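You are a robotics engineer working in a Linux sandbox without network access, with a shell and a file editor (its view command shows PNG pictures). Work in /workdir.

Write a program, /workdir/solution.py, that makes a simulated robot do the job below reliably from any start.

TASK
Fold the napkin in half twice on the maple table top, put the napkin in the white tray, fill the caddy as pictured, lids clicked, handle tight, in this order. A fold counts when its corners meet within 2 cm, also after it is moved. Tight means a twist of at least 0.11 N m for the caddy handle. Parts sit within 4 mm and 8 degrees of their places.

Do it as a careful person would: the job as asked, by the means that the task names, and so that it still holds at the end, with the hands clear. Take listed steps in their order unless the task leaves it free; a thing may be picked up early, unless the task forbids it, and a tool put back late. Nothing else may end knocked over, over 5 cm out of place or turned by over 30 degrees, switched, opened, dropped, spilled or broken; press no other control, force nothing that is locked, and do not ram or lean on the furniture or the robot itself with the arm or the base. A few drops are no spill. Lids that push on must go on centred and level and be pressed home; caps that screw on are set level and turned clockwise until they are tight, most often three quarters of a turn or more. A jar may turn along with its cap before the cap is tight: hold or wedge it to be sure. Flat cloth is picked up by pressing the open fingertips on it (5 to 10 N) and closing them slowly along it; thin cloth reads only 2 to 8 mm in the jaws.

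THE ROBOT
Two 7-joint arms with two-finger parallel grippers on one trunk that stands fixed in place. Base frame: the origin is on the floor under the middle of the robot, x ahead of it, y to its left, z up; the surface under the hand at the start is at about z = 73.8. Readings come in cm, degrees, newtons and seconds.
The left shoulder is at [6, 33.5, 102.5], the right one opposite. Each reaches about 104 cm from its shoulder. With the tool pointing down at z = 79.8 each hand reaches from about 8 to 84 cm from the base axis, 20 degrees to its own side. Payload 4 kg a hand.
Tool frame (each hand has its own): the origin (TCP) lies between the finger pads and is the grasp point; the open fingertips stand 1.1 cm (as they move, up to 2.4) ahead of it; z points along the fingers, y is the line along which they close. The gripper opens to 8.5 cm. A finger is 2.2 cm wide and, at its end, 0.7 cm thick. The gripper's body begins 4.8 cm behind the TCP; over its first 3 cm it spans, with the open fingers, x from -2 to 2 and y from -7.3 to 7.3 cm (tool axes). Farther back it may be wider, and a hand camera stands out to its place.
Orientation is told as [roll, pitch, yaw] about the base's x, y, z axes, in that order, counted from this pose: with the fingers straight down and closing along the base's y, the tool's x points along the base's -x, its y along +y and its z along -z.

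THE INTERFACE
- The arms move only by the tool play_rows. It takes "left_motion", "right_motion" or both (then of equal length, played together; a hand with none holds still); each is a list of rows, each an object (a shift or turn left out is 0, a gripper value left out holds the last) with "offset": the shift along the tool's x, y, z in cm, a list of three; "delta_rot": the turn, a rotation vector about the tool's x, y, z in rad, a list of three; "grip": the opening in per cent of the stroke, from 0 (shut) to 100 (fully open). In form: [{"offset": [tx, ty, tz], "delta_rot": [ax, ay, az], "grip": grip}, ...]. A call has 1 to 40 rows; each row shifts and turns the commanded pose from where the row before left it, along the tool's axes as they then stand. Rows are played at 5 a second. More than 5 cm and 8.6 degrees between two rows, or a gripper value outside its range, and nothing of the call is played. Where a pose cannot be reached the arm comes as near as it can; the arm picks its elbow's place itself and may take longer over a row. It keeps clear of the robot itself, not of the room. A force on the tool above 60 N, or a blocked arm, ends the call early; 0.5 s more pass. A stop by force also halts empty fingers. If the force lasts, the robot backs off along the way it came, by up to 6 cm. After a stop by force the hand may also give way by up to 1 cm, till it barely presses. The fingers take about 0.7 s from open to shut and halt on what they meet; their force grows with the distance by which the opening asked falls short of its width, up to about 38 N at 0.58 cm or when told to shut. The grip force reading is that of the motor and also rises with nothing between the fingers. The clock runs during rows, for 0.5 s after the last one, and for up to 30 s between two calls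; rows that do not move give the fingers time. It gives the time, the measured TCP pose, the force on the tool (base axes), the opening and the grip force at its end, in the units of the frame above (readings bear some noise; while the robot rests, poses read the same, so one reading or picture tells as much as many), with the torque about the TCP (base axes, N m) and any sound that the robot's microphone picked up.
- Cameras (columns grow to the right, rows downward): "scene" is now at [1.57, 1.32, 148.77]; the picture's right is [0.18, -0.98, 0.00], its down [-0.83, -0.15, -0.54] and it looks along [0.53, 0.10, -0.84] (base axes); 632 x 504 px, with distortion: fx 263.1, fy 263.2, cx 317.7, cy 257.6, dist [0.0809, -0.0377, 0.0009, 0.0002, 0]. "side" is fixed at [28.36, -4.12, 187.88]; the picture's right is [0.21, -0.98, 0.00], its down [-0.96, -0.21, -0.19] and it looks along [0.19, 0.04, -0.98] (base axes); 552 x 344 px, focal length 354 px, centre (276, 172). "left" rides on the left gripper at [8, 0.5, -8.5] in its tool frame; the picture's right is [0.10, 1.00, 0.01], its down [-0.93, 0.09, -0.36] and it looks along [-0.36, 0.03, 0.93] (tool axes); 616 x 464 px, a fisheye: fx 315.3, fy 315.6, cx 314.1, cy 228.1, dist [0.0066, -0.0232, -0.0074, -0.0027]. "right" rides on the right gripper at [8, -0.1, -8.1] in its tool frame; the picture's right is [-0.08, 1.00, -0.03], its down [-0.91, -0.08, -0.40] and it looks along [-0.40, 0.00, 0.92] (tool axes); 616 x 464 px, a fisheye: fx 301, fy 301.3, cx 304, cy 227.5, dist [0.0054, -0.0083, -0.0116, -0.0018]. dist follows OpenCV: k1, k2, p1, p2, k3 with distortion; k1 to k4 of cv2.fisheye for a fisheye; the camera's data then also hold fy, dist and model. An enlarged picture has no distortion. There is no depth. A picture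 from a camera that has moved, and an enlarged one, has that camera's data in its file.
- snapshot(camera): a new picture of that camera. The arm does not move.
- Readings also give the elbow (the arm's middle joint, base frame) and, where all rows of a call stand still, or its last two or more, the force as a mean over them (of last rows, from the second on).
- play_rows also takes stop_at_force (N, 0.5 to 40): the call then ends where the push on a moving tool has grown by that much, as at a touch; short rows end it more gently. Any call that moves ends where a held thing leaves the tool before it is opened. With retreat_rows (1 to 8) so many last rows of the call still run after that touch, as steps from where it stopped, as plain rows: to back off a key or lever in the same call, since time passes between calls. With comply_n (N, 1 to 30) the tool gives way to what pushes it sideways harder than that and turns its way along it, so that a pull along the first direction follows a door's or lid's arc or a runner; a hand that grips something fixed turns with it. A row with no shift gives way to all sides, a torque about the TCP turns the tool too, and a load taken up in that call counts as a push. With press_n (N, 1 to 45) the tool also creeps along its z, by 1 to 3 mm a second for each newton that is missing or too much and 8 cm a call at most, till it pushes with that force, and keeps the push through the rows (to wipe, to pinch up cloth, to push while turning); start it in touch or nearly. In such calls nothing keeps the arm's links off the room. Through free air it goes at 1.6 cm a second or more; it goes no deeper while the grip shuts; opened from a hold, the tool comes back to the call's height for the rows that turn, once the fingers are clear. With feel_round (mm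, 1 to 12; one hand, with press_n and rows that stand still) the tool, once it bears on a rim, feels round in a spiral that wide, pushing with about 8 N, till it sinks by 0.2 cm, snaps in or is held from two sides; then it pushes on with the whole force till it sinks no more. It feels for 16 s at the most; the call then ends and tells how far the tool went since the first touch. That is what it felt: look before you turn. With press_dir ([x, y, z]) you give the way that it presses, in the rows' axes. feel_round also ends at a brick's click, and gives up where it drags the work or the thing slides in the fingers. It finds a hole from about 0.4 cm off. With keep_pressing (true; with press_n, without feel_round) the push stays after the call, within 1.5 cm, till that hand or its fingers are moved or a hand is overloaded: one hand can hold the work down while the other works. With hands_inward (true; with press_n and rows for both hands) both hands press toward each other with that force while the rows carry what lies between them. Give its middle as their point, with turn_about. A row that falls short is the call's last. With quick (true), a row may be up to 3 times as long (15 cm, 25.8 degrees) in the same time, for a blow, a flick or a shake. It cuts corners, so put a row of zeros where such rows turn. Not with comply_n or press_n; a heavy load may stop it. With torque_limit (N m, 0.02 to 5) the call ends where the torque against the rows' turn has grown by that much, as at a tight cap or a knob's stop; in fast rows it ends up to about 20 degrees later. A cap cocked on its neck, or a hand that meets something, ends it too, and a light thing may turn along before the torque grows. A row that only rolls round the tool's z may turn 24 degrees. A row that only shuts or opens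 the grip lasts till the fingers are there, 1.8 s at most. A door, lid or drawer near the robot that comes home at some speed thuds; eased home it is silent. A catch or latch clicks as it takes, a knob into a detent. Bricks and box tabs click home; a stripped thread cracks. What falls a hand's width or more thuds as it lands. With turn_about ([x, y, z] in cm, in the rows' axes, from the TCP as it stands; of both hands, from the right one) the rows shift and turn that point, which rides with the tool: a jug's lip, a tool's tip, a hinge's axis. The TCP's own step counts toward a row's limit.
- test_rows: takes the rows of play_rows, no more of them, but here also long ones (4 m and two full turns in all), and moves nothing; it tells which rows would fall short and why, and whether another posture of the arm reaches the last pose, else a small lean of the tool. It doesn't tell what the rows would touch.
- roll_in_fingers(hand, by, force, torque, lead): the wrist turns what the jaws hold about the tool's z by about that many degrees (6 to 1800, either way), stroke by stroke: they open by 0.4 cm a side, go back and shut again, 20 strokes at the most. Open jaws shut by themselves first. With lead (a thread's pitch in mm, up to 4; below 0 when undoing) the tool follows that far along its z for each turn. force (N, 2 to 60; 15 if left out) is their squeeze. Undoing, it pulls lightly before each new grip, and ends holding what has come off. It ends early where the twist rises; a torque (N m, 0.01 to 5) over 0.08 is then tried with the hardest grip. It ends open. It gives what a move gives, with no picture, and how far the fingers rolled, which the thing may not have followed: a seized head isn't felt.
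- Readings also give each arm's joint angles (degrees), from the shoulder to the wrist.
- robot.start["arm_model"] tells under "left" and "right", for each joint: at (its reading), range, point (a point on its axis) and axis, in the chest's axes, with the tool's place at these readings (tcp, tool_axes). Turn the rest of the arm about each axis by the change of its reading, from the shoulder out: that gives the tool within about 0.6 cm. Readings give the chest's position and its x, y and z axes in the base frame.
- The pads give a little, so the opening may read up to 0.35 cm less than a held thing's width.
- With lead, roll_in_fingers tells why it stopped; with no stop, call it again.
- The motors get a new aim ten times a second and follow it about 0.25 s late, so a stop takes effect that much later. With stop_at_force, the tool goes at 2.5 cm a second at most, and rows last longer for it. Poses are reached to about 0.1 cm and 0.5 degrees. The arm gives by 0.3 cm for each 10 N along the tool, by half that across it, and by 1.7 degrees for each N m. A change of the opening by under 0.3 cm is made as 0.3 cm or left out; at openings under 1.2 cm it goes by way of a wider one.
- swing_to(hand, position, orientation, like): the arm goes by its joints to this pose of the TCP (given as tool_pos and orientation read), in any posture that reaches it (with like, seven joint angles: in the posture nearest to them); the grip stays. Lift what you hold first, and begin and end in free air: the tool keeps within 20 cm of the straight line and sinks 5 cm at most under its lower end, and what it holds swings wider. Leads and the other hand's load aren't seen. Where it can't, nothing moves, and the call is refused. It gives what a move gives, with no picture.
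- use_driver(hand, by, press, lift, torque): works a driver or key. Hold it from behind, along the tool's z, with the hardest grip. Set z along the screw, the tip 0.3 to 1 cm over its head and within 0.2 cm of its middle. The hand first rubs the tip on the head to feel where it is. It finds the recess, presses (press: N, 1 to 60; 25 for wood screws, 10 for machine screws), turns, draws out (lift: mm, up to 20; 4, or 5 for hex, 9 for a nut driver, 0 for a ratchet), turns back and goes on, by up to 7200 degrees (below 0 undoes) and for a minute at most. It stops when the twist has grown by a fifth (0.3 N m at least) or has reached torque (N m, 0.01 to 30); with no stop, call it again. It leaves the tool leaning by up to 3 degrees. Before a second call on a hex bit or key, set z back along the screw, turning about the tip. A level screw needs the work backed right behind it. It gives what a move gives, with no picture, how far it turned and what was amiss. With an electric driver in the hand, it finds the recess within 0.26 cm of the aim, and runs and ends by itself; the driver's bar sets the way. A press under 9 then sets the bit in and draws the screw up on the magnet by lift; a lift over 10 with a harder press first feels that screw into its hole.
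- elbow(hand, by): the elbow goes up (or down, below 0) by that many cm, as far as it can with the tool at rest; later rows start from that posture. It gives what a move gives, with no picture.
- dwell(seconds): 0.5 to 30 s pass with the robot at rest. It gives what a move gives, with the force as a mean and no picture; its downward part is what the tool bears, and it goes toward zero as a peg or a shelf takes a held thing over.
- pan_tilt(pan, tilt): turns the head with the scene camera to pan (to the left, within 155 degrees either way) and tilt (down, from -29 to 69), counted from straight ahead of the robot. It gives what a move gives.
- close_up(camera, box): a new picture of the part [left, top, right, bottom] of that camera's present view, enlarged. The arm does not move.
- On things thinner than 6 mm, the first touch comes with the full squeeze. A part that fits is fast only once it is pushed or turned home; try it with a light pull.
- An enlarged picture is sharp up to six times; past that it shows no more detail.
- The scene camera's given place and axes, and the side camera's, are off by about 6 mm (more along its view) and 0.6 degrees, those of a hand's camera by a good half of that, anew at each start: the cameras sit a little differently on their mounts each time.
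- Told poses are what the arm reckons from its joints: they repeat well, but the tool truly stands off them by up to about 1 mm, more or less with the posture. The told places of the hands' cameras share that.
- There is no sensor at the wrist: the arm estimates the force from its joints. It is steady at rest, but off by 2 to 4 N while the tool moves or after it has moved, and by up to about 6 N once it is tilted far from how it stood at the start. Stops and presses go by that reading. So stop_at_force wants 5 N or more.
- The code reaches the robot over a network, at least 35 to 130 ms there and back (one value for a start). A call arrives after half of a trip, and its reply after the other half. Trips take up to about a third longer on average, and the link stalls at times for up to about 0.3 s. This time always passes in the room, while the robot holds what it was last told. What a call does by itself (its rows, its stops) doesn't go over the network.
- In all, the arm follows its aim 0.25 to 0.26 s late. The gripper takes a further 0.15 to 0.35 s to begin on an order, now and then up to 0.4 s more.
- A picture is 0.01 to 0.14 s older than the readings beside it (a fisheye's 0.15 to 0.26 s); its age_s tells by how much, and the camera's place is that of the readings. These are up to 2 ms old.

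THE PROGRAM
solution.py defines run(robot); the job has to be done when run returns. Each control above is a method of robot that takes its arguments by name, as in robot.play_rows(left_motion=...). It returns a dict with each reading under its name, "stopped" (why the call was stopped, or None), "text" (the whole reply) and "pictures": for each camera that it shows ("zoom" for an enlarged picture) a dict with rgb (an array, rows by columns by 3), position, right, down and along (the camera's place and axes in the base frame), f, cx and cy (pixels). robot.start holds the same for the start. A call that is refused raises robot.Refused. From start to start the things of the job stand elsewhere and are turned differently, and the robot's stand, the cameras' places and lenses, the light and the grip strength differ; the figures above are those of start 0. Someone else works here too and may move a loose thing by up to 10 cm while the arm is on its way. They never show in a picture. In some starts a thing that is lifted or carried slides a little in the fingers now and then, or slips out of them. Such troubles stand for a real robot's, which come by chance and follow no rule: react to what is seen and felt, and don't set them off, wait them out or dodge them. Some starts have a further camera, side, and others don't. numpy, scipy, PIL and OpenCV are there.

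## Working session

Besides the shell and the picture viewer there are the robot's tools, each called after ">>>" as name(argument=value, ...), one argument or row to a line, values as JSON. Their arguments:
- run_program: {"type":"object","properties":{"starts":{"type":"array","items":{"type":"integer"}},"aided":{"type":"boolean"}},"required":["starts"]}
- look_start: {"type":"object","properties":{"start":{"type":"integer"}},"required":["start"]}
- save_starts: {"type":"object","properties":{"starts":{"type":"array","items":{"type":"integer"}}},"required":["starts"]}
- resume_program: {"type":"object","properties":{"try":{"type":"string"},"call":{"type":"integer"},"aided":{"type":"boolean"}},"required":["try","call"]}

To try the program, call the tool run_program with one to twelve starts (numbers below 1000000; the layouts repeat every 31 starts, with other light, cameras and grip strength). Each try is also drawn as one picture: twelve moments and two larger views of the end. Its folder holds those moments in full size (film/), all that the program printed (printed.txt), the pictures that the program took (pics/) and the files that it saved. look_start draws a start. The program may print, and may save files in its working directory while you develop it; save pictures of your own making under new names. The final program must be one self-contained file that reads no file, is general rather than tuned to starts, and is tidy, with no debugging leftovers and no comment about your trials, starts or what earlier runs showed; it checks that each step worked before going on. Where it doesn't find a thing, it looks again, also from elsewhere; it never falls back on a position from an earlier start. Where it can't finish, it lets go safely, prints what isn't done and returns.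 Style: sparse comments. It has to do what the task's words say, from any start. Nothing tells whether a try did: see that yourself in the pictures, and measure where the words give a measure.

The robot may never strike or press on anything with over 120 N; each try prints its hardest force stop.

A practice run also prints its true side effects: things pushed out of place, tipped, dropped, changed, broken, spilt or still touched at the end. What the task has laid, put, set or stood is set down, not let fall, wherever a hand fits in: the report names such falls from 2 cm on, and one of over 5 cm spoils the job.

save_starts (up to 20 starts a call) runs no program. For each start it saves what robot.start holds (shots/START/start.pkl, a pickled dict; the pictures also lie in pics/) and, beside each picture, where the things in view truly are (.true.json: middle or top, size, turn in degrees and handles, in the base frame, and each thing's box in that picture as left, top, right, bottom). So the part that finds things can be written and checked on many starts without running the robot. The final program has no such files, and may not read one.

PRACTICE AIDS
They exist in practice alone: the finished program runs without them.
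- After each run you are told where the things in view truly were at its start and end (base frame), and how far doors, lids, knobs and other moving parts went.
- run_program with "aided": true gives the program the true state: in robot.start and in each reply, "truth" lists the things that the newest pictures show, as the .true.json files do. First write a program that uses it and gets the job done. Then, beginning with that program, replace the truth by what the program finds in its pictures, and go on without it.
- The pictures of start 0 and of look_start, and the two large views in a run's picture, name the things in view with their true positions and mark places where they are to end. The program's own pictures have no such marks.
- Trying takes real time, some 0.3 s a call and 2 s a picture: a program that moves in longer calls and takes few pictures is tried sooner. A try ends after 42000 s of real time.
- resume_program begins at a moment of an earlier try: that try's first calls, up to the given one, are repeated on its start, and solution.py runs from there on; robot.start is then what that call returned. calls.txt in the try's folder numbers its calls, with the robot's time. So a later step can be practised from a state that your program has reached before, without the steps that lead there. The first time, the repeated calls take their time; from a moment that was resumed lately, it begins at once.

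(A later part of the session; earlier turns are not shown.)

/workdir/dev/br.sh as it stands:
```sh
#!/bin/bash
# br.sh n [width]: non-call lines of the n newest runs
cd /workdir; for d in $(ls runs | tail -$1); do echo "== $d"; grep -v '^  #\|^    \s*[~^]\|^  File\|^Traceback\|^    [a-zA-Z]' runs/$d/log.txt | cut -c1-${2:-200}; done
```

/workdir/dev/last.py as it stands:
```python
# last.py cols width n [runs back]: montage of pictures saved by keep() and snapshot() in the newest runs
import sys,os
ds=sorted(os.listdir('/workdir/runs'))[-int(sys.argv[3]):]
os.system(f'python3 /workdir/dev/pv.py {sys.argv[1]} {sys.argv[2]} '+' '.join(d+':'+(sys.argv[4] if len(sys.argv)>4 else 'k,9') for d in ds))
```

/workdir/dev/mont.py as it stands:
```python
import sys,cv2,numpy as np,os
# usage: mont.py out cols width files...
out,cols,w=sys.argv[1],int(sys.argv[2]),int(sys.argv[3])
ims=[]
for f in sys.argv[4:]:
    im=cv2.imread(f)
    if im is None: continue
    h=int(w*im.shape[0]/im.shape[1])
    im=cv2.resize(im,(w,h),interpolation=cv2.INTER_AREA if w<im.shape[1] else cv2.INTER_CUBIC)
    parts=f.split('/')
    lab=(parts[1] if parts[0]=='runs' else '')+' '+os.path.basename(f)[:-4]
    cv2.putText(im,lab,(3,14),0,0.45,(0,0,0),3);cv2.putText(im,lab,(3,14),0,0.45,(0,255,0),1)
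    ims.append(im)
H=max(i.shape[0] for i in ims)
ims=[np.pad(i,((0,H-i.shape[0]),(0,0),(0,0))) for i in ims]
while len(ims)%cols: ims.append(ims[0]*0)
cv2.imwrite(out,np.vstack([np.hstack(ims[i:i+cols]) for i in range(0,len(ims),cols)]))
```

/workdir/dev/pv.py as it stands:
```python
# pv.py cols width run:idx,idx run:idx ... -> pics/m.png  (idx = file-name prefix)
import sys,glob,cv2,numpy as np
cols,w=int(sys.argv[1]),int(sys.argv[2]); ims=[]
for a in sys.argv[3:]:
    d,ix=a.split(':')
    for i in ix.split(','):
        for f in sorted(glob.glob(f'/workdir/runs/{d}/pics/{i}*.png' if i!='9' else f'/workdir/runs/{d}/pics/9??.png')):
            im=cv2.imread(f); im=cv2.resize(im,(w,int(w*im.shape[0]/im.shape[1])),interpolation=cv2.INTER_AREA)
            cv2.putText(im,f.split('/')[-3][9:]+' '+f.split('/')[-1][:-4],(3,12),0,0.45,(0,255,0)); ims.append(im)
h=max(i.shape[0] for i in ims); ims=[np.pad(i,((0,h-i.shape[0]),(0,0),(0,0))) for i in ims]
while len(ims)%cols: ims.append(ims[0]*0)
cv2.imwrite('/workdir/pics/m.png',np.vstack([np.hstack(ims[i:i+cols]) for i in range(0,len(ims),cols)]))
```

>>> run_program(
  starts=[1,2,7,25],
  aided=true,
)

```text
start 1: the program ran to its end; ended at 577 s after 293 calls; force stops 0; side effects: none; picture: runs/060_start1/film.png
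truly, at the start (base frame, cm): napkin middle [63.9, -0.4, 76.2], its own corners [[58.6, 10.7, 75.4], [60.0, 0.9, 74.1], [73.7, -12.7, 74.1], [60.1, 2.1, 78.6]], 24% lying open; maple table top top [70.2, 36.9, 74.1], turned -86.0 degrees; tray top [52.3, 21.0, 74.5], turned -86.0 degrees; sprinkle caddy middle [68.5, -27.4, 75.9], turned -76.0 degrees; pink sprinkle shaker middle [52.5, -36.3, 77.1], turned -155.0 degrees; blue sprinkle shaker middle [65.2, -43.6, 77.1], turned 96.0 degrees; yellow sprinkle shaker middle [68.3, -38.2, 77.1], turned 20.0 degrees; purple sprinkle shaker middle [46.1, -35.5, 77.1], turned -93.0 degrees; pink shaker lid middle [56.2, -18.3, 74.8], turned -105.0 degrees; blue shaker lid middle [56.6, -32.8, 74.8], turned -85.0 degrees; yellow shaker lid middle [56.5, -9.4, 74.8], turned 60.0 degrees; purple shaker lid middle [43.2, -9.7, 74.8], turned 173.0 degrees; caddy handle middle [76.4, -39.6, 75.5], turned 22.0 degrees; white tray middle [52.3, 21.0, 75.1], turned -86.0 degrees
truly, at the end (base frame, cm): napkin middle [52.9, 21.2, 75.1], its own corners [[61.1, 13.4, 75.3], [61.4, 13.4, 75.4], [59.3, 13.7, 74.6], [59.4, 13.7, 74.5]], 25% lying open; maple table top top [70.2, 36.9, 74.1], turned -86.0 degrees; tray top [52.3, 21.0, 74.5], turned -86.0 degrees; sprinkle caddy middle [75.0, -27.6, 75.9], turned -76.0 degrees; pink sprinkle shaker middle [52.5, -36.3, 77.1], turned -155.0 degrees; blue sprinkle shaker middle [65.2, -43.6, 77.1], turned 96.0 degrees; yellow sprinkle shaker middle [68.3, -38.2, 77.1], turned 20.0 degrees; purple sprinkle shaker middle [46.1, -35.5, 77.1], turned -93.0 degrees; pink shaker lid middle [60.8, -38.4, 74.8], turned -136.0 degrees; blue shaker lid middle [56.7, -32.9, 74.8], turned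 -86.0 degrees; yellow shaker lid middle [54.5, -29.6, 74.8], turned 28.0 degrees; purple shaker lid middle [47.1, -42.3, 74.8], turned -167.0 degrees; caddy handle middle [76.4, -39.6, 75.5], turned 22.0 degrees; white pack middle [41.5, 45.3, 75.1], turned -61.0 degrees; pink pack middle [47.1, 56.3, 75.1], turned -84.0 degrees; pink pretzel box left front ear middle [43.6, 70.1, 74.2], turned to -0.0 degrees (shut 90.0, open 0.0)
truly, parts that move: pink pretzel box left front ear turns from 90 (shut) to 0 (open) degrees: -0 at the start, -0 to -0 on the way, -0 at the end

start 2: the program ran to its end; ended at 853 s after 345 calls; force stops 0; side effects: none; picture: runs/060_start2/film.png
truly, at the start (base frame, cm): napkin middle [61.0, 0.1, 77.2], its own corners [[48.8, 4.3, 74.8], [56.3, 0.8, 74.8], [73.1, 1.4, 74.8], [55.2, 0.4, 80.4]], 21% lying open; maple table top top [68.7, 38.9, 74.8], turned -83.0 degrees; tray top [66.0, 29.1, 75.2], turned -122.0 degrees; sprinkle caddy middle [68.1, -23.0, 76.6], turned -84.0 degrees; pink sprinkle shaker middle [45.2, -22.7, 77.8], turned -102.0 degrees; blue sprinkle shaker middle [57.3, -37.1, 77.8], turned -180.0 degrees; yellow sprinkle shaker middle [72.4, -34.2, 77.8], turned -162.0 degrees; purple sprinkle shaker middle [53.8, -32.0, 77.8], turned 42.0 degrees; pink shaker lid middle [62.8, -41.1, 75.5], turned 45.0 degrees; blue shaker lid middle [51.3, -41.9, 75.5], turned -72.0 degrees; yellow shaker lid middle [79.3, -39.9, 75.5], turned -125.0 degrees; purple shaker lid middle [58.6, -12.7, 75.5], turned 17.0 degrees; caddy handle middle [77.9, -22.4, 76.2], turned 101.0 degrees; white tray middle [66.0, 29.1, 75.8], turned -122.0 degrees; white pack middle [45.2, 42.4, 75.8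], turned -113.0 degrees
truly, at the end (base frame, cm): napkin middle [60.7, 0.8, 76.1], its own corners [[56.3, -3.7, 74.8], [68.3, 7.5, 74.8], [58.4, -7.3, 75.5], [60.7, -4.2, 74.8]], 27% lying open; maple table top top [68.7, 38.9, 74.8], turned -83.0 degrees; tray top [66.0, 29.2, 75.2], turned -122.0 degrees; sprinkle caddy middle [68.1, -23.0, 76.6], turned -84.0 degrees; pink sprinkle shaker middle [45.2, -22.7, 77.8], turned -102.0 degrees; blue sprinkle shaker middle [57.3, -37.1, 77.8], turned -180.0 degrees; yellow sprinkle shaker middle [72.4, -34.2, 77.8], turned -162.0 degrees; purple sprinkle shaker middle [56.7, -30.9, 77.8], turned 41.0 degrees; pink shaker lid middle [62.8, -41.1, 75.5], turned 45.0 degrees; blue shaker lid middle [51.3, -41.9, 75.5], turned -72.0 degrees; yellow shaker lid middle [79.3, -39.9, 75.5], turned -125.0 degrees; purple shaker lid middle [55.5, -24.6, 75.5], turned 56.0 degrees; caddy handle middle [48.4, -31.6, 76.1], turned 6.0 degrees; pink pack middle [44.7, 57.2, 75.8], turned -81.0 degrees; white pack middle [45.2, 42.4, 75.8], turned -113.0 degrees; pink pretzel box left front ear middle [40.6, 70.8, 74.9], turned to -0.0 degrees (shut 90.0, open 0.0)
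truly, parts that move: pink pretzel box left front ear turns from 90 (shut) to 0 (open) degrees: -0 at the start, -0 to -0 on the way, -0 at the end

start 7: the program ran to its end; ended at 879 s after 411 calls; force stops 0; side effects: none; picture: runs/060_start7/film.png
truly, at the start (base frame, cm): napkin middle [51.6, 0.9, 75.3], its own corners [[44.0, 11.2, 75.2], [44.4, 5.6, 73.3], [61.8, -7.8, 73.3], [48.9, 2.7, 75.0]], 23% lying open; maple table top top [65.0, 37.3, 73.3], turned -93.0 degrees; tray top [61.5, 28.5, 73.7], turned -57.0 degrees; sprinkle caddy middle [59.4, -24.5, 75.1], turned -103.0 degrees; pink sprinkle shaker middle [33.2, -23.0, 76.3], turned -107.0 degrees; blue sprinkle shaker middle [36.9, -40.7, 76.3], turned -66.0 degrees; yellow sprinkle shaker middle [33.8, -36.5, 76.3], turned 166.0 degrees; purple sprinkle shaker middle [48.8, -21.0, 76.3], turned -17.0 degrees; pink shaker lid middle [44.5, -4.2, 74.0], turned 157.0 degrees; blue shaker lid middle [65.8, -37.0, 74.0], turned -99.0 degrees; yellow shaker lid middle [33.3, -4.0, 74.0], turned -162.0 degrees; purple shaker lid middle [41.9, -18.9, 74.0], turned -175.0 degrees; caddy handle middle [48.9, -36.0, 74.7], turned 99.0 degrees; white tray middle [61.5, 28.5, 74.3], turned -57.0 degrees; caddy leaflet middle [79.5, -12.4, 86.5], turned -91.0 degrees
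truly, at the end (base frame, cm): napkin middle [62.6, 28.8, 74.4], its own corners [[60.9, 18.2, 73.9], [62.5, 19.1, 73.8], [54.3, 21.4, 75.7], [62.6, 16.7, 73.9]], 28% lying open; maple table top top [65.0, 37.3, 73.3], turned -93.0 degrees; tray top [62.1, 28.9, 73.7], turned -54.0 degrees; sprinkle caddy middle [59.9, -24.6, 75.1], turned -104.0 degrees; pink sprinkle shaker middle [33.2, -23.0, 76.3], turned -107.0 degrees; blue sprinkle shaker middle [36.9, -40.7, 76.3], turned -66.0 degrees; yellow sprinkle shaker middle [33.8, -36.5, 76.3], turned 166.0 degrees; purple sprinkle shaker middle [34.5, -29.8, 76.3], turned -61.0 degrees; pink shaker lid middle [40.8, -26.1, 74.0], turned 177.0 degrees; blue shaker lid middle [65.8, -37.0, 74.0], turned -99.0 degrees; yellow shaker lid middle [57.0, -39.1, 74.0], turned 149.0 degrees; purple shaker lid middle [41.2, -34.1, 74.0], turned 176.0 degrees; caddy handle middle [48.9, -36.0, 74.7], turned 99.0 degrees; white pack middle [41.0, 50.6, 74.3], turned -107.0 degrees; pink pack middle [44.5, 59.5, 74.3], turned -91.0 degrees; blue pack middle [55.5, 47.8, 74.3], turned -141.0 degrees

start 25: the program ran to its end; ended at 472 s after 251 calls; force stops 0; side effects: none; picture: runs/060_start25/film.png
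truly, at the start (base frame, cm): napkin middle [69.4, 0.8, 76.4], its own corners [[61.2, 11.2, 76.5], [64.7, 2.5, 74.4], [81.5, -6.9, 74.4], [66.6, 1.4, 74.6]], 24% lying open; maple table top top [74.7, 38.1, 74.3], turned -88.0 degrees; tray top [57.7, 28.6, 74.7], turned -103.0 degrees; sprinkle caddy middle [69.8, -22.6, 76.1], turned -88.0 degrees; pink sprinkle shaker middle [58.1, -33.7, 77.3], turned 103.0 degrees; blue sprinkle shaker middle [74.8, -35.1, 77.3], turned -36.0 degrees; yellow sprinkle shaker middle [56.5, -19.1, 77.3], turned 103.0 degrees; purple sprinkle shaker middle [63.5, -42.0, 77.3], turned -84.0 degrees; pink shaker lid middle [54.5, -39.3, 75.0], turned 60.0 degrees; blue shaker lid middle [49.3, -6.8, 75.0], turned 97.0 degrees; yellow shaker lid middle [46.8, -27.5, 75.0], turned 123.0 degrees; purple shaker lid middle [46.4, -13.9, 75.0], turned 161.0 degrees; caddy handle middle [88.5, -41.1, 75.7], turned -16.0 degrees; white tray middle [57.7, 28.6, 75.3], turned -103.0 degrees; white pack middle [56.5, 47.1, 75.3], turned -110.0 degrees
truly, at the end (base frame, cm): napkin middle [58.0, 29.9, 75.5], its own corners [[63.5, 22.9, 75.2], [61.6, 21.0, 75.9], [61.1, 17.6, 74.8], [66.9, 22.2, 76.4]], 29% lying open; maple table top top [74.7, 38.1, 74.3], turned -88.0 degrees; tray top [57.7, 28.6, 74.7], turned -103.0 degrees; sprinkle caddy middle [69.8, -22.6, 76.1], turned -88.0 degrees; pink sprinkle shaker middle [58.1, -33.7, 77.3], turned 103.0 degrees; blue sprinkle shaker middle [74.8, -35.1, 77.3], turned -36.0 degrees; yellow sprinkle shaker middle [50.1, -33.6, 77.3], turned 92.0 degrees; purple sprinkle shaker middle [63.5, -42.0, 77.3], turned -84.0 degrees; pink shaker lid middle [54.5, -39.3, 75.0], turned 60.0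 degrees; blue shaker lid middle [54.8, -26.5, 75.0], turned 127.0 degrees; yellow shaker lid middle [46.8, -27.5, 75.0], turned 123.0 degrees; purple shaker lid middle [67.1, -35.0, 75.0], turned 171.0 degrees; caddy handle middle [88.5, -41.1, 75.7], turned -16.0 degrees; pink pack middle [52.1, 58.1, 75.3], turned -86.0 degrees; white pack middle [56.5, 47.1, 75.3], turned -110.0 degrees; pink pretzel box left front ear middle [49.0, 71.9, 74.4], turned to -0.0 degrees (shut 90.0, open 0.0)
truly, parts that move: pink pretzel box left front ear turns from 90 (shut) to 0 (open) degrees: -0 at the start, -0 to -0 on the way, -0 at the end
```

```bash
cd /workdir && dev/br.sh 4 170 | grep -v '^strays\|^calib\|^CHECK'; python3 dev/last.py 8 220 4 9
```

```text
== 060_start1
NAP 0 call 23 0.24
lane 41.050556267282744
take -75 (3.6, 10, True)
pinched 0 [('right', array([32. , 37.6]), 0.2)]
carried [(0.9, 1)]
NAP 1 call 65 0.36
NAP 2 call 67 0.29
take -43 (3.6, 10, True)
pinched 8 [('left', array([ 7.3, 36. ]), 0.15)]
carried [(0.1, 0), (0.8, 1)]
stretched 22.1 -> 31.0 pull 0.1 1
NAP 3 call 77 0.37
take -115 (3.6, 10, True)
pinched 0 [('right', array([ 6. , 39.4]), 0.36)]
stretched 25.7 -> 29.3 pull 2.7 1
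NAP 4 call 92 0.82
NAP 5 call 94 0.82
NAP 6 call 108 0.89
creases [[np.float64(0.99), np.float64(0.99), np.float64(1.0)], [np.float64(0.38), np.float64(0.19), np.float64(0.19)]] []
take -74 (3.6, 10, True)
pinched 0 [('right', array([ 5. , 27.6]), 0.0)]
NAP 7 call 125 0.86
take -71 (3.6, 16, True)
pinched 1 [('right', array([ 4.3, 51. ]), 0.2)]
carried [(1.2, 1)]
NAP 8 call 134 0.53
NAP 9 call 136 0.44
NAP 10 call 150 0.55
take -73 (3.6, 10, True)
pinched 0 [('right', array([ 9. , 34.5]), 0.15)]
NAP 11 call 159 0.53
NAP 12 call 161 0.45
take 8 (3.6, 10, False)
pinched 6 [('left', array([ 7.6, 38.7]), 0.2)]
stretched 23.2 -> 30.9 pull 0.4 1
NAP 13 call 171 0.44
take -114 (3.6, 10, True)
pinched 1 [('right', array([ 6.8, 34.6]), 0.2)]
stretched 28.0 -> 30.8 pull 0.7 9
NAP 14 call 193 0.77
NAP 15 call 195 0.76
NAP 16 call 209 0.79
creases [[np.float64(1.01), np.float64(1.0), np.float64(1.01)], [np.float64(0.97), np.float64(0.96), np.float64(0.95)]] [-68, -65]
pinched 10 [('left', array([23.4, 52.6]), 0.15), ('right', array([21.7, 28.7]), 0.41)]
carried [(0.9, 1), (0.8, 0)]
stretched 23.4 -> 24.8 pull 2.2 5
HANG -0.9,15.7,-14.4 0.1,15.5,-14.4 1.4,-16.0,-14.8 0.4,-15.5,-14.6
NAP 17 call 239 0.52 4.8,56.2,0.7 4.6,56.2,0.6 4.1,24.2,0.2 4.2,24.5,0.2 near [0.2 0.2 0.4 0.4] spread 32.0 box 32.7 16.7
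pinched 55 [('left', array([16.3, 39.5]), 0.27), ('right', array([ 6.8, 39.7]), 0.44)]
stretched 9.3 -> 9.6 pull 1.2 2
HANG -0.8,-9.2,-13.4 -0.4,-8.8,-13.5 0.3,-6.0,-14.0 0.3,-5.6,-13.3
NAP 18 call 271 0.28 5.5,31.1,0.6 5.7,31.3,0.4 5.8,34.3,0.1 5.9,34.8,0.0 near [0.3 0.3 0.5 0.5] spread 3.7 box 19.7 17.7
pinched 3 [('left', array([17.8, 46.6]), 0.32)]
NAP 19 call 293 0.25 23.8,60.6,1.2 24.0,60.6,1.3 22.0,61.0,0.5 22.1,61.0,0.4 near [0.3 0.3 0.1 0.1] spread 2.3 box 16.4 15.8
== 060_start2
NAP 0 call 23 0.21
lane 45.2730277808982
take -64 (3.6, 10, True)
pinched 6 [('right', array([34.4, 41.2]), 0.15)]
carried [(1.1, 0)]
NAP 1 call 53 0.41
NAP 2 call 55 0.36
take -43 (3.6, 10, True)
pinched 10 [('left', array([ 6.4, 41. ]), 0.15)]
carried [(0.2, 0), (8.3, 1)]
carried [(39.1, 8), (28.4, 84)]
stretched 22.9 -> 31.0 pull 0.1 1
NAP 3 call 65 0.29
take -20 (3.6, 10, True)
pinched 4 [('right', array([14.1, 55.5]), 0.15)]
carried [(0.3, 0), (1.1, 1)]
stretched 12.9 -> 15.9 pull 3.1 1
NAP 4 call 80 0.4
NAP 5 call 82 0.39
NAP 6 call 84 0.38
take -23 (3.6, 10, True)
pinched 12 [('left', array([ 4.9, 39.4]), 0.53)]
carried [(17.0, 0), (16.8, 2)]
stretched 24.6 -> 27.1 pull 1.8 1
NAP 7 call 98 0.25
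take 58 (3.6, 10, False)
pinched 7 [('right', array([20.7, 46. ]), 0.15)]
carried [(0.0, 0), (0.9, 1)]
stretched 13.0 -> 13.4 pull 1.4 1
NAP 8 call 112 0.37
NAP 9 call 114 0.37
take -42 (3.6, 10, True)
pinched 1 [('left', array([ 9.8, 46.3]), 0.25)]
carried [(0.0, 0), (0.7, 0)]
stretched 18.6 -> 29.2 pull 3.3 2
NAP 10 call 130 0.45
NAP 11 call 144 0.46
pinched 6 [('left', array([ 5.7, 46. ]), 0.28), ('right', array([21.3, 32.6]), 0.4)]
the fingers do not hold the napkin
carried [(26.9, 0)]
NAP 12 call 167 0.18 30.0,45.2,0.8 24.5,43.8,1.1 22.1,42.2,0.0 29.6,49.9,2.4 near [5.  3.1 3.1 5. ] spread 11.0 box 19.6 14.8
take -17 (3.6, 10, False)
pinched 0 [('left', array([22.4, 45.3]), 0.15)]
carried [(0.9, 1)]
NAP 13 call 176 0.32
take 3 (3.6, 10, False)
pinched 1 [('right', array([ 8.1, 45.1]), 0.0)]
NAP 14 call 185 0.31
take 17 (3.6, 16, False)
pinched 1 [('right', array([11.1, 43.5]), 0.47)]
carried [(0.0, 0), (1.2, 1)]
stretched 19.7 -> 30.8 pull 0.9 1
NAP 15 call 195 0.28
take -63 (3.6, 10, True)
pinched 9 [('left', array([18.6, 47.6]), 0.0)]
NAP 16 call 208 0.32
take -58 (3.6, 16, True)
pinched 2 [('left', array([25.3, 57.3]), 0.47)]
carried [(0.0, 0), (1.2, 1)]
stretched 26.8 -> 30.8 pull 3.7 1
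NAP 17 call 219 0.39
take -102 (3.6, 10, True)
pinched 1 [('right', array([11.9, 37.3]), 0.31)]
the fingers do not hold the napkin
NAP 18 call 245 0.24
take -20 (3.6, 10, False)
pinched 0 [('right', array([23. , 43.3]), 0.4)]
carried [(0.9, 0)]
NAP 19 call 254 0.24
take -44 (3.6, 10, True)
pinched 0 [('left', array([10.2, 45.1]), 0.15)]
carried [(0.1, 0), (0.8, 1)]
stretched 19.0 -> 31.1 pull -0.0 1
NAP 20 call 265 0.5
take -114 (3.6, 10, True)
pinched 0 [('right', array([ 6.9, 40.8]), 0.19)]
carried [(0.1, 0), (0.7, 0)]
stretched 27.2 -> 29.5 pull 3.3 1
NAP 21 call 280 0.7
NAP 22 call 282 0.69
take -70 (3.6, 10, True)
pinched 43 [('left', array([ 6.8, 34.2]), 0.15)]
carried [(0.1, 0), (1.4, 1)]
stretched 22.4 -> 24.6 pull 1.3 1
NAP 23 call 296 0.61
NAP 24 call 298 0.61
take -49 (3.6, 10, True)
pinched 1 [('right', array([ 7.9, 36.1]), 0.15)]
stretched 30.2 -> 30.5 pull 0.8 1
NAP 25 call 312 0.47
take 1 (3.6, 10, False)
pinched 3 [('left', array([ 6.2, 41.6]), 0.4)]
carried [(0.1, 0), (0.7, 1)]
carried [(31.3, 0), (20.8, 18)]
stretched 22.3 -> 24.2 pull 1.4 1
NAP 26 call 331 0.26
NAP 27 call 345 0.27
<run_path>.Trouble: the napkin does not come to lie flat

== 060_start25
NAP 0 call 23 0.24
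lane 46.180909586437394
take -55 (3.6, 10, True)
pinched 17 [('left', array([35.8, 36.2]), 0.0)]
NAP 1 call 74 0.25
take -49 (3.6, 16, True)
pinched 9 [('right', array([35.9, 39.2]), 0.35)]
carried [(1.7, 1)]
NAP 2 call 83 0.37
NAP 3 call 85 0.33
NAP 4 call 87 0.21
take 12 (3.6, 10, False)
pinched 3 [('left', array([10.3, 46.9]), 0.2)]
carried [(0.1, 0), (11.5, 0)]
carried [(37.1, 12), (25.2, 72)]
stretched 21.4 -> 31.0 pull -0.2 1
NAP 5 call 97 0.39
take -47 (3.6, 10, True)
pinched 1 [('right', array([10.8, 46. ]), 0.0)]
NAP 6 call 110 0.37
take -35 (3.6, 16, True)
pinched 2 [('right', array([11.1, 48.9]), 0.15)]
carried [(0.2, 0), (1.2, 1)]
stretched 17.2 -> 20.4 pull 1.7 1
NAP 7 call 120 0.76
NAP 8 call 122 0.76
NAP 9 call 136 0.77
creases [[np.float64(0.94), np.float64(0.89), np.float64(0.8)], [np.float64(0.51), np.float64(0.14), np.float64(0.15)]] []
pinched 4 [('left', array([ 9.5, 58.6]), 0.24), ('right', array([13.5, 29. ]), 0.2)]
stretched 29.0 -> 30.8 pull 0.6 6
NAP 10 call 152 0.82
NAP 11 call 154 0.82
NAP 12 call 168 0.85
creases [[np.float64(1.01), np.float64(1.0), np.float64(0.98)], [np.float64(1.0), np.float64(0.99), np.float64(0.99)]] [-75, -71]
pinched 5 [('left', array([19.4, 57. ]), 0.44), ('right', array([21.8, 33.1]), 0.53)]
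carried [(0.8, 0), (0.9, 0)]
stretched 23.4 -> 24.5 pull 0.8 4
HANG -1.5,16.8,-13.2 0.1,15.6,-14.9 1.8,-15.6,-14.9 -0.4,-15.0,-15.1
NAP 13 call 196 0.5 5.6,63.3,0.3 4.2,61.9,0.5 4.9,29.9,0.1 3.9,31.3,0.7 near [2.1 2.1 1.8 1.8] spread 33.4 box 33.6 17.2
pinched 33 [('left', array([16.7, 46.5]), 0.48), ('right', array([ 7. , 46.6]), 1.03)]
stretched 9.3 -> 9.9 pull 1.7 2
HANG -3.4,-3.8,-13.5 -4.6,-2.6,-14.3 -4.1,-3.5,-17.4 -0.1,-9.5,-12.0
NAP 14 call 230 0.3 5.3,40.3,0.4 3.9,42.6,1.1 0.9,43.2,0.1 7.6,36.0,0.1 near [2.8 2.8 3.2 4.9] spread 9.8 box 21.3 19.6
pinched 3 [('left', array([19.1, 52.7]), 0.24)]
NAP 15 call 251 0.29 22.7,68.9,0.9 20.7,67.1,1.6 20.1,63.7,0.5 26.0,68.1,2.1 near [2.8 2.8 3.6 3.7] spread 7.6 box 19.9 19.3
== 060_start7
NAP 0 call 23 0.23
lane 44.67678088147957
take -70 (3.6, 10, True)
pinched 0 [('left', array([30.4, 36.2]), 0.0)]
NAP 1 call 74 0.23
take -22 (3.6, 16, True)
pinched 1 [('left', array([28.9, 34.3]), 0.2)]
carried [(1.4, 1)]
NAP 2 call 83 0.32
NAP 3 call 85 0.27
take -52 (3.6, 10, True)
pinched 3 [('right', array([ 6.2, 45.8]), 0.0)]
NAP 4 call 94 0.27
take -10 (3.6, 16, True)
pinched 3 [('right', array([ 6.9, 46.4]), 0.2)]
stretched 22.4 -> 31.0 pull 0.1 1
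NAP 5 call 104 0.38
take -2 (3.6, 10, True)
pinched 3 [('left', array([22.5, 60.5]), 0.39)]
stretched 30.0 -> 31.0 pull -0.0 4
NAP 6 call 121 0.42
take -108 (3.6, 10, True)
pinched 0 [('right', array([ 8.5, 40.7]), 0.0)]
NAP 7 call 134 0.42
take -65 (3.6, 16, True)
pinched 0 [('right', array([ 9.4, 39.9]), 0.12)]
carried [(0.1, 0), (0.8, 0)]
stretched 25.7 -> 31.0 pull 0.0 1
NAP 8 call 144 0.33
NAP 9 call 146 0.36
NAP 10 call 148 0.34
NAP 11 call 150 0.29
take -31 (3.6, 10, True)
pinched 2 [('left', array([ 7.4, 64.3]), 0.08)]
NAP 12 call 163 0.36
take 19 (3.6, 16, True)
pinched 2 [('left', array([ 8. , 67.2]), 0.16)]
stretched 43.6 -> 43.7 pull 0.0 0
NAP 13 call 172 0.28
NAP 14 call 174 0.32
NAP 15 call 176 0.33
NAP 16 call 178 0.3
NAP 17 call 180 0.27
take 14 (3.6, 10, False)
pinched 13 [('right', array([ 7.8, 66.4]), 0.51)]
carried [(0.1, 0), (0.7, 0)]
stretched 22.4 -> 31.1 pull -0.2 1
NAP 18 call 194 0.27
NAP 19 call 208 0.29
take -22 (3.6, 10, False)
pinched 0 [('left', array([20. , 52.1]), 0.9)]
the fingers do not hold the napkin
NAP 20 call 235 0.29
take -21 (3.6, 10, False)
pinched 0 [('left', array([15.8, 44.7]), 0.66)]
NAP 21 call 244 0.34
take -47 (3.6, 10, True)
pinched 1 [('right', array([10.7, 37.5]), 0.16)]
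stretched 21.7 -> 31.1 pull 0.0 1
NAP 22 call 254 0.48
take -114 (3.6, 10, True)
pinched 0 [('left', array([ 6.2, 50.2]), 0.31)]
stretched 28.7 -> 30.9 pull -0.1 7
NAP 23 call 275 0.32
NAP 24 call 277 0.36
NAP 25 call 279 0.38
NAP 26 call 281 0.33
NAP 27 call 283 0.3
take -49 (3.6, 10, True)
pinched 1 [('right', array([ 8.2, 53.8]), 0.16)]
stretched 22.4 -> 30.9 pull 0.1 1
NAP 28 call 297 0.44
NAP 29 call 299 0.43
take -115 (3.6, 10, True)
pinched 0 [('left', array([ 7.2, 47. ]), 0.16)]
stretched 26.7 -> 30.1 pull 1.2 1
NAP 30 call 313 0.83
NAP 31 call 315 0.84
NAP 32 call 329 0.83
creases [[np.float64(1.03), np.float64(1.02), np.float64(1.0)], [np.float64(1.02), np.float64(1.02), np.float64(1.01)]] [-75, -73]
pinched 7 [('left', array([20.4, 55.4]), 0.51), ('right', array([20.4, 31.8]), 0.16)]
stretched 23.0 -> 24.6 pull 0.6 6
HANG -0.1,16.0,-14.5 1.2,13.7,-14.8 4.5,-17.1,-9.1 -0.0,-16.0,-14.8
NAP 33 call 359 0.51
pinched 27 [('left', array([17.2, 44.4]), 0.23), ('right', array([ 6.7, 44.6]), 0.23)]
stretched 10.0 -> 10.2 pull 0.7 1
HANG -0.8,-7.7,-13.1 0.1,-7.3,-11.3 0.4,-1.5,-17.2 -0.3,-8.3,-12.0
NAP 34 call 390 0.3
pinched 5 [('left', array([19.6, 50.7]), 0.27)]
NAP 35 call 411 0.28
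```

View /workdir/pics/m.png

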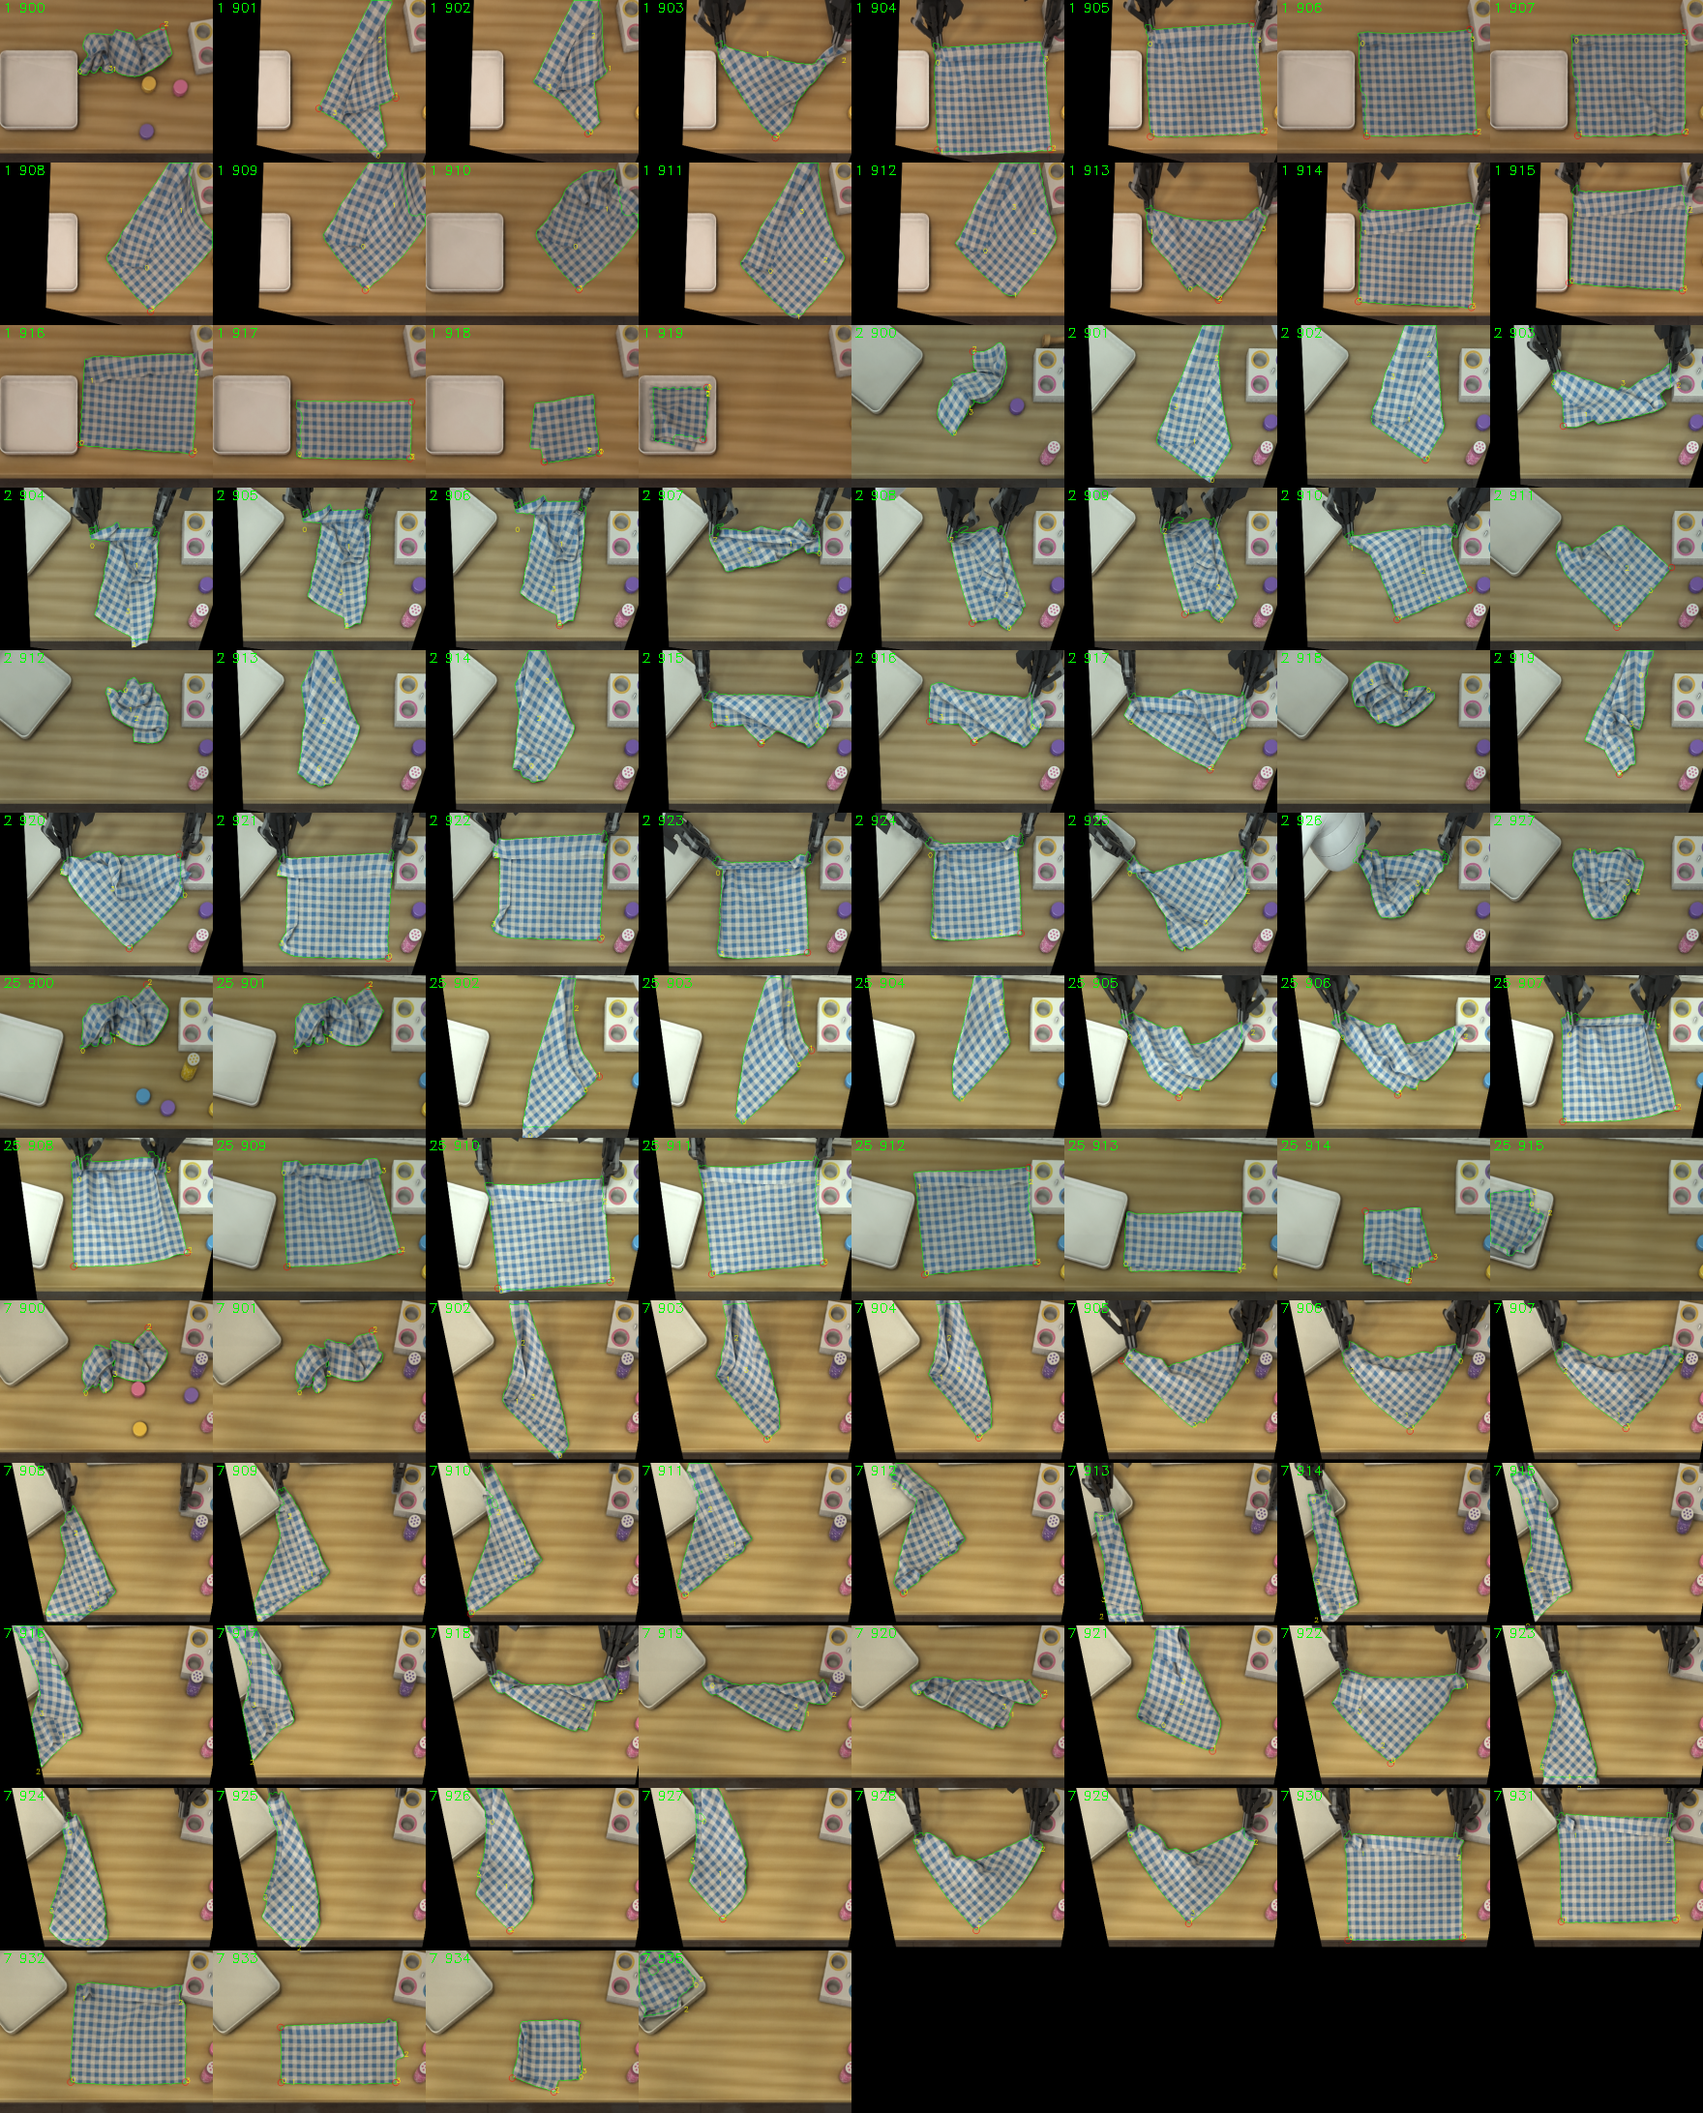

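```bash
cd /workdir
cat dev/calls.py; python3 dev/calls.py 060_start7 136 144 | cut -c1-260; python3 dev/calls.py 060_start2 57 64 | cut -c1-400; grep -h HANG runs/05[6-9]*/log.txt
```

```text
import sys,re
d,a,b=sys.argv[1],int(sys.argv[2]),int(sys.argv[3])
on=False
for l in open(f'/workdir/runs/{d}/log.txt'):
    m=re.match(r'  #(\d+) ',l)
    if m: on=a<=int(m.group(1))<=b
    if on:
        l=re.sub(r' r[\d.]+ ',' ',l.strip()).replace('play_rows','').replace('stop_at_force','saf').replace(', ',',').replace("'",'')
        if len(sys.argv)<5: l=re.sub(r' j\[[^]]*\]','',l)
        l=re.sub(r'stopped in row \d+ \((.)\w+ hand\): (.{22}).*',r'STOP \1 \2',l)
        print(re.sub(' +',' ',l)[:230])
#136 t281.4 R [37.28,-4.9,81.62] [0.1,-0.3,-133.3] F[-2.2,0.5,2.0] g3.59
#137 t282.8 R [37.34,-4.9,76.02] [0.1,0.2,-133.4] F[-1.1,-0.3,2.4] g3.59
#138 {press_n: 16} t285.8 R [38.65,-5.79,75.8] [-0.2,0.8,-133.1] F[-4.7,4.0,17.2] g0.12
pinched 0 [(right,array([ 9.4,39.9]),0.12)]
#139 t287.4 L [55.13,14.3,79.65] [0.2,0.6,123.0] F[1.2,-1.3,-2.1] g0.2 R [38.84,-6.02,79.01] [0.0,0.5,-133.3] F[0.4,-0.5,1.6] g0.04
carried [(0.1,0),(0.8,0)]
#140 t293.0 L [23.98,12.24,111.64] [0.1,0.3,123.4] F[2.2,-0.6,-0.6] g0.2 R [22.51,-13.08,111.79] [-0.3,0.7,-97.1] F[-0.5,0.6,1.1] g0.04
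#141 {saf: 5} t297.4 L [24.33,17.92,111.69] [0.2,0.3,123.4] F[1.4,-0.7,-1.2] g0.2
stretched 25.7 -> 31.0 pull 0.0 1
#142 t300.8 L [24.78,16.26,80.53] [11.1,-8.1,123.3] F[1.4,1.1,0.1] g0.2 R [23.02,-14.99,80.59] [-16.0,-0.4,-97.1] F[-0.5,0.0,2.5] g0.04
#143 t306.2 L [56.41,14.11,78.57] [24.6,-16.8,119.5] F[-0.9,1.1,0.4] g0.2 R [54.57,-16.71,78.99] [-30.1,-1.1,-97.3] F[-1.3,0.7,3.2] g0.04
#144 close_up {camera: scene,box: [216,223,395,365]} t
NAP 8 call 144 0.33
#57 t121.7 L [45.11,-6.36,83.25] [0.0,15.0,151.4] F[-0.4,0.4,0.0] g3.6
#58 t123.1 L [45.19,-6.31,77.66] [0.0,15.0,151.5] F[-0.6,0.5,-0.8] g3.6
#59 {press_n: 10} t126.3 L [46.41,-5.26,77.41] [0.2,15.8,151.3] F[0.5,-3.0,10.5] g0.15
pinched 10 [(left,array([ 6.4,41. ]),0.15)]
#60 t128.2 L [46.47,-5.02,90.55] [-0.1,15.2,151.3] F[0.5,1.0,-2.3] g0.12 R [69.7,-5.15,98.82] [-7.5,13.2,117.5] F[-0.7,0.0,-1.7] g0.15
carried [(0.2,0),(8.3,1)]
#61 t129.0 L [46.48,-5.03,90.49] [-0.1,15.1,151.3] F[0.8,0.9,-2.4] g0.12 R [69.58,-5.12,98.82] [-7.5,13.2,117.5] F[-0.4,-0.3,-0.5] g0.15
carried [(39.1,8),(28.4,84)]
#62 {saf: 5} t134.1 L [40.42,-4.93,88.31] [-0.2,15.1,151.3] F[1.1,0.5,-1.6] g0.12
stretched 22.9 -> 31.0 pull 0.1 1
#63 t138.2 L [32.26,12.21,82.03] [0.5,16.3,67.7] F[-0.5,-0.4,-0.8] g0.12 R [35.43,-18.77,82.01] [-0.1,10.5,119.1] F[-1.3,-2.5,1.4] g0.15
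#64 t143.7 L [63.7,15.98,80.08] [15.0,22.6,72.8] F[-1.1,-0.7,-1.8] g0.12 R [66.73,-15.21,80.64] [13.0,4.8,120.7] F[-2.6,-0.7,-1.5] g0.15
HANG -7.1,0.2,-12.2 -6.7,-1.0,-11.7 -5.9,-1.3,-13.4 -6.1,-0.0,-13.3
HANG -7.4,0.5,-10.2 -6.1,-1.0,-10.0 -5.7,-1.3,-11.5 -6.1,-0.3,-12.0
HANG -7.7,0.2,-12.6 -7.0,-0.9,-13.0 -6.3,-1.0,-14.1 -7.6,0.1,-13.0
HANG -1.3,16.4,-13.4 4.6,14.3,-13.5 2.8,-13.7,-17.2 -0.2,-14.8,-14.3
HANG -2.4,-6.8,-12.6 -1.6,-5.8,-14.5 -1.4,-7.0,-14.1 0.0,-5.1,-13.2
```

```bash
cd /workdir && python3 dev/pv.py 2>&1 | head -3; cat dev/pv.py; python3 dev/mont.py pics/m.png 3 520 runs/060_start1/pics/k0[01].png runs/060_start1/pics/918.png runs/060_start25/pics/k0[01].png runs/060_start25/pics/914.png
```

```text
Traceback (most recent call last):
  File "/workdir/dev/pv.py", line 3, in <module>
    cols,w=int(sys.argv[1]),int(sys.argv[2]); ims=[]
# pv.py cols width run:idx,idx run:idx ... -> pics/m.png  (idx = file-name prefix)
import sys,glob,cv2,numpy as np
cols,w=int(sys.argv[1]),int(sys.argv[2]); ims=[]
for a in sys.argv[3:]:
    d,ix=a.split(':')
    for i in ix.split(','):
        for f in sorted(glob.glob(f'/workdir/runs/{d}/pics/{i}*.png' if i!='9' else f'/workdir/runs/{d}/pics/9??.png')):
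            im=cv2.imread(f); im=cv2.resize(im,(w,int(w*im.shape[0]/im.shape[1])),interpolation=cv2.INTER_AREA)
            cv2.putText(im,f.split('/')[-3][9:]+' '+f.split('/')[-1][:-4],(3,12),0,0.45,(0,255,0)); ims.append(im)
h=max(i.shape[0] for i in ims); ims=[np.pad(i,((0,h-i.shape[0]),(0,0),(0,0))) for i in ims]
while len(ims)%cols: ims.append(ims[0]*0)
cv2.imwrite('/workdir/pics/m.png',np.vstack([np.hstack(ims[i:i+cols]) for i in range(0,len(ims),cols)]))
```

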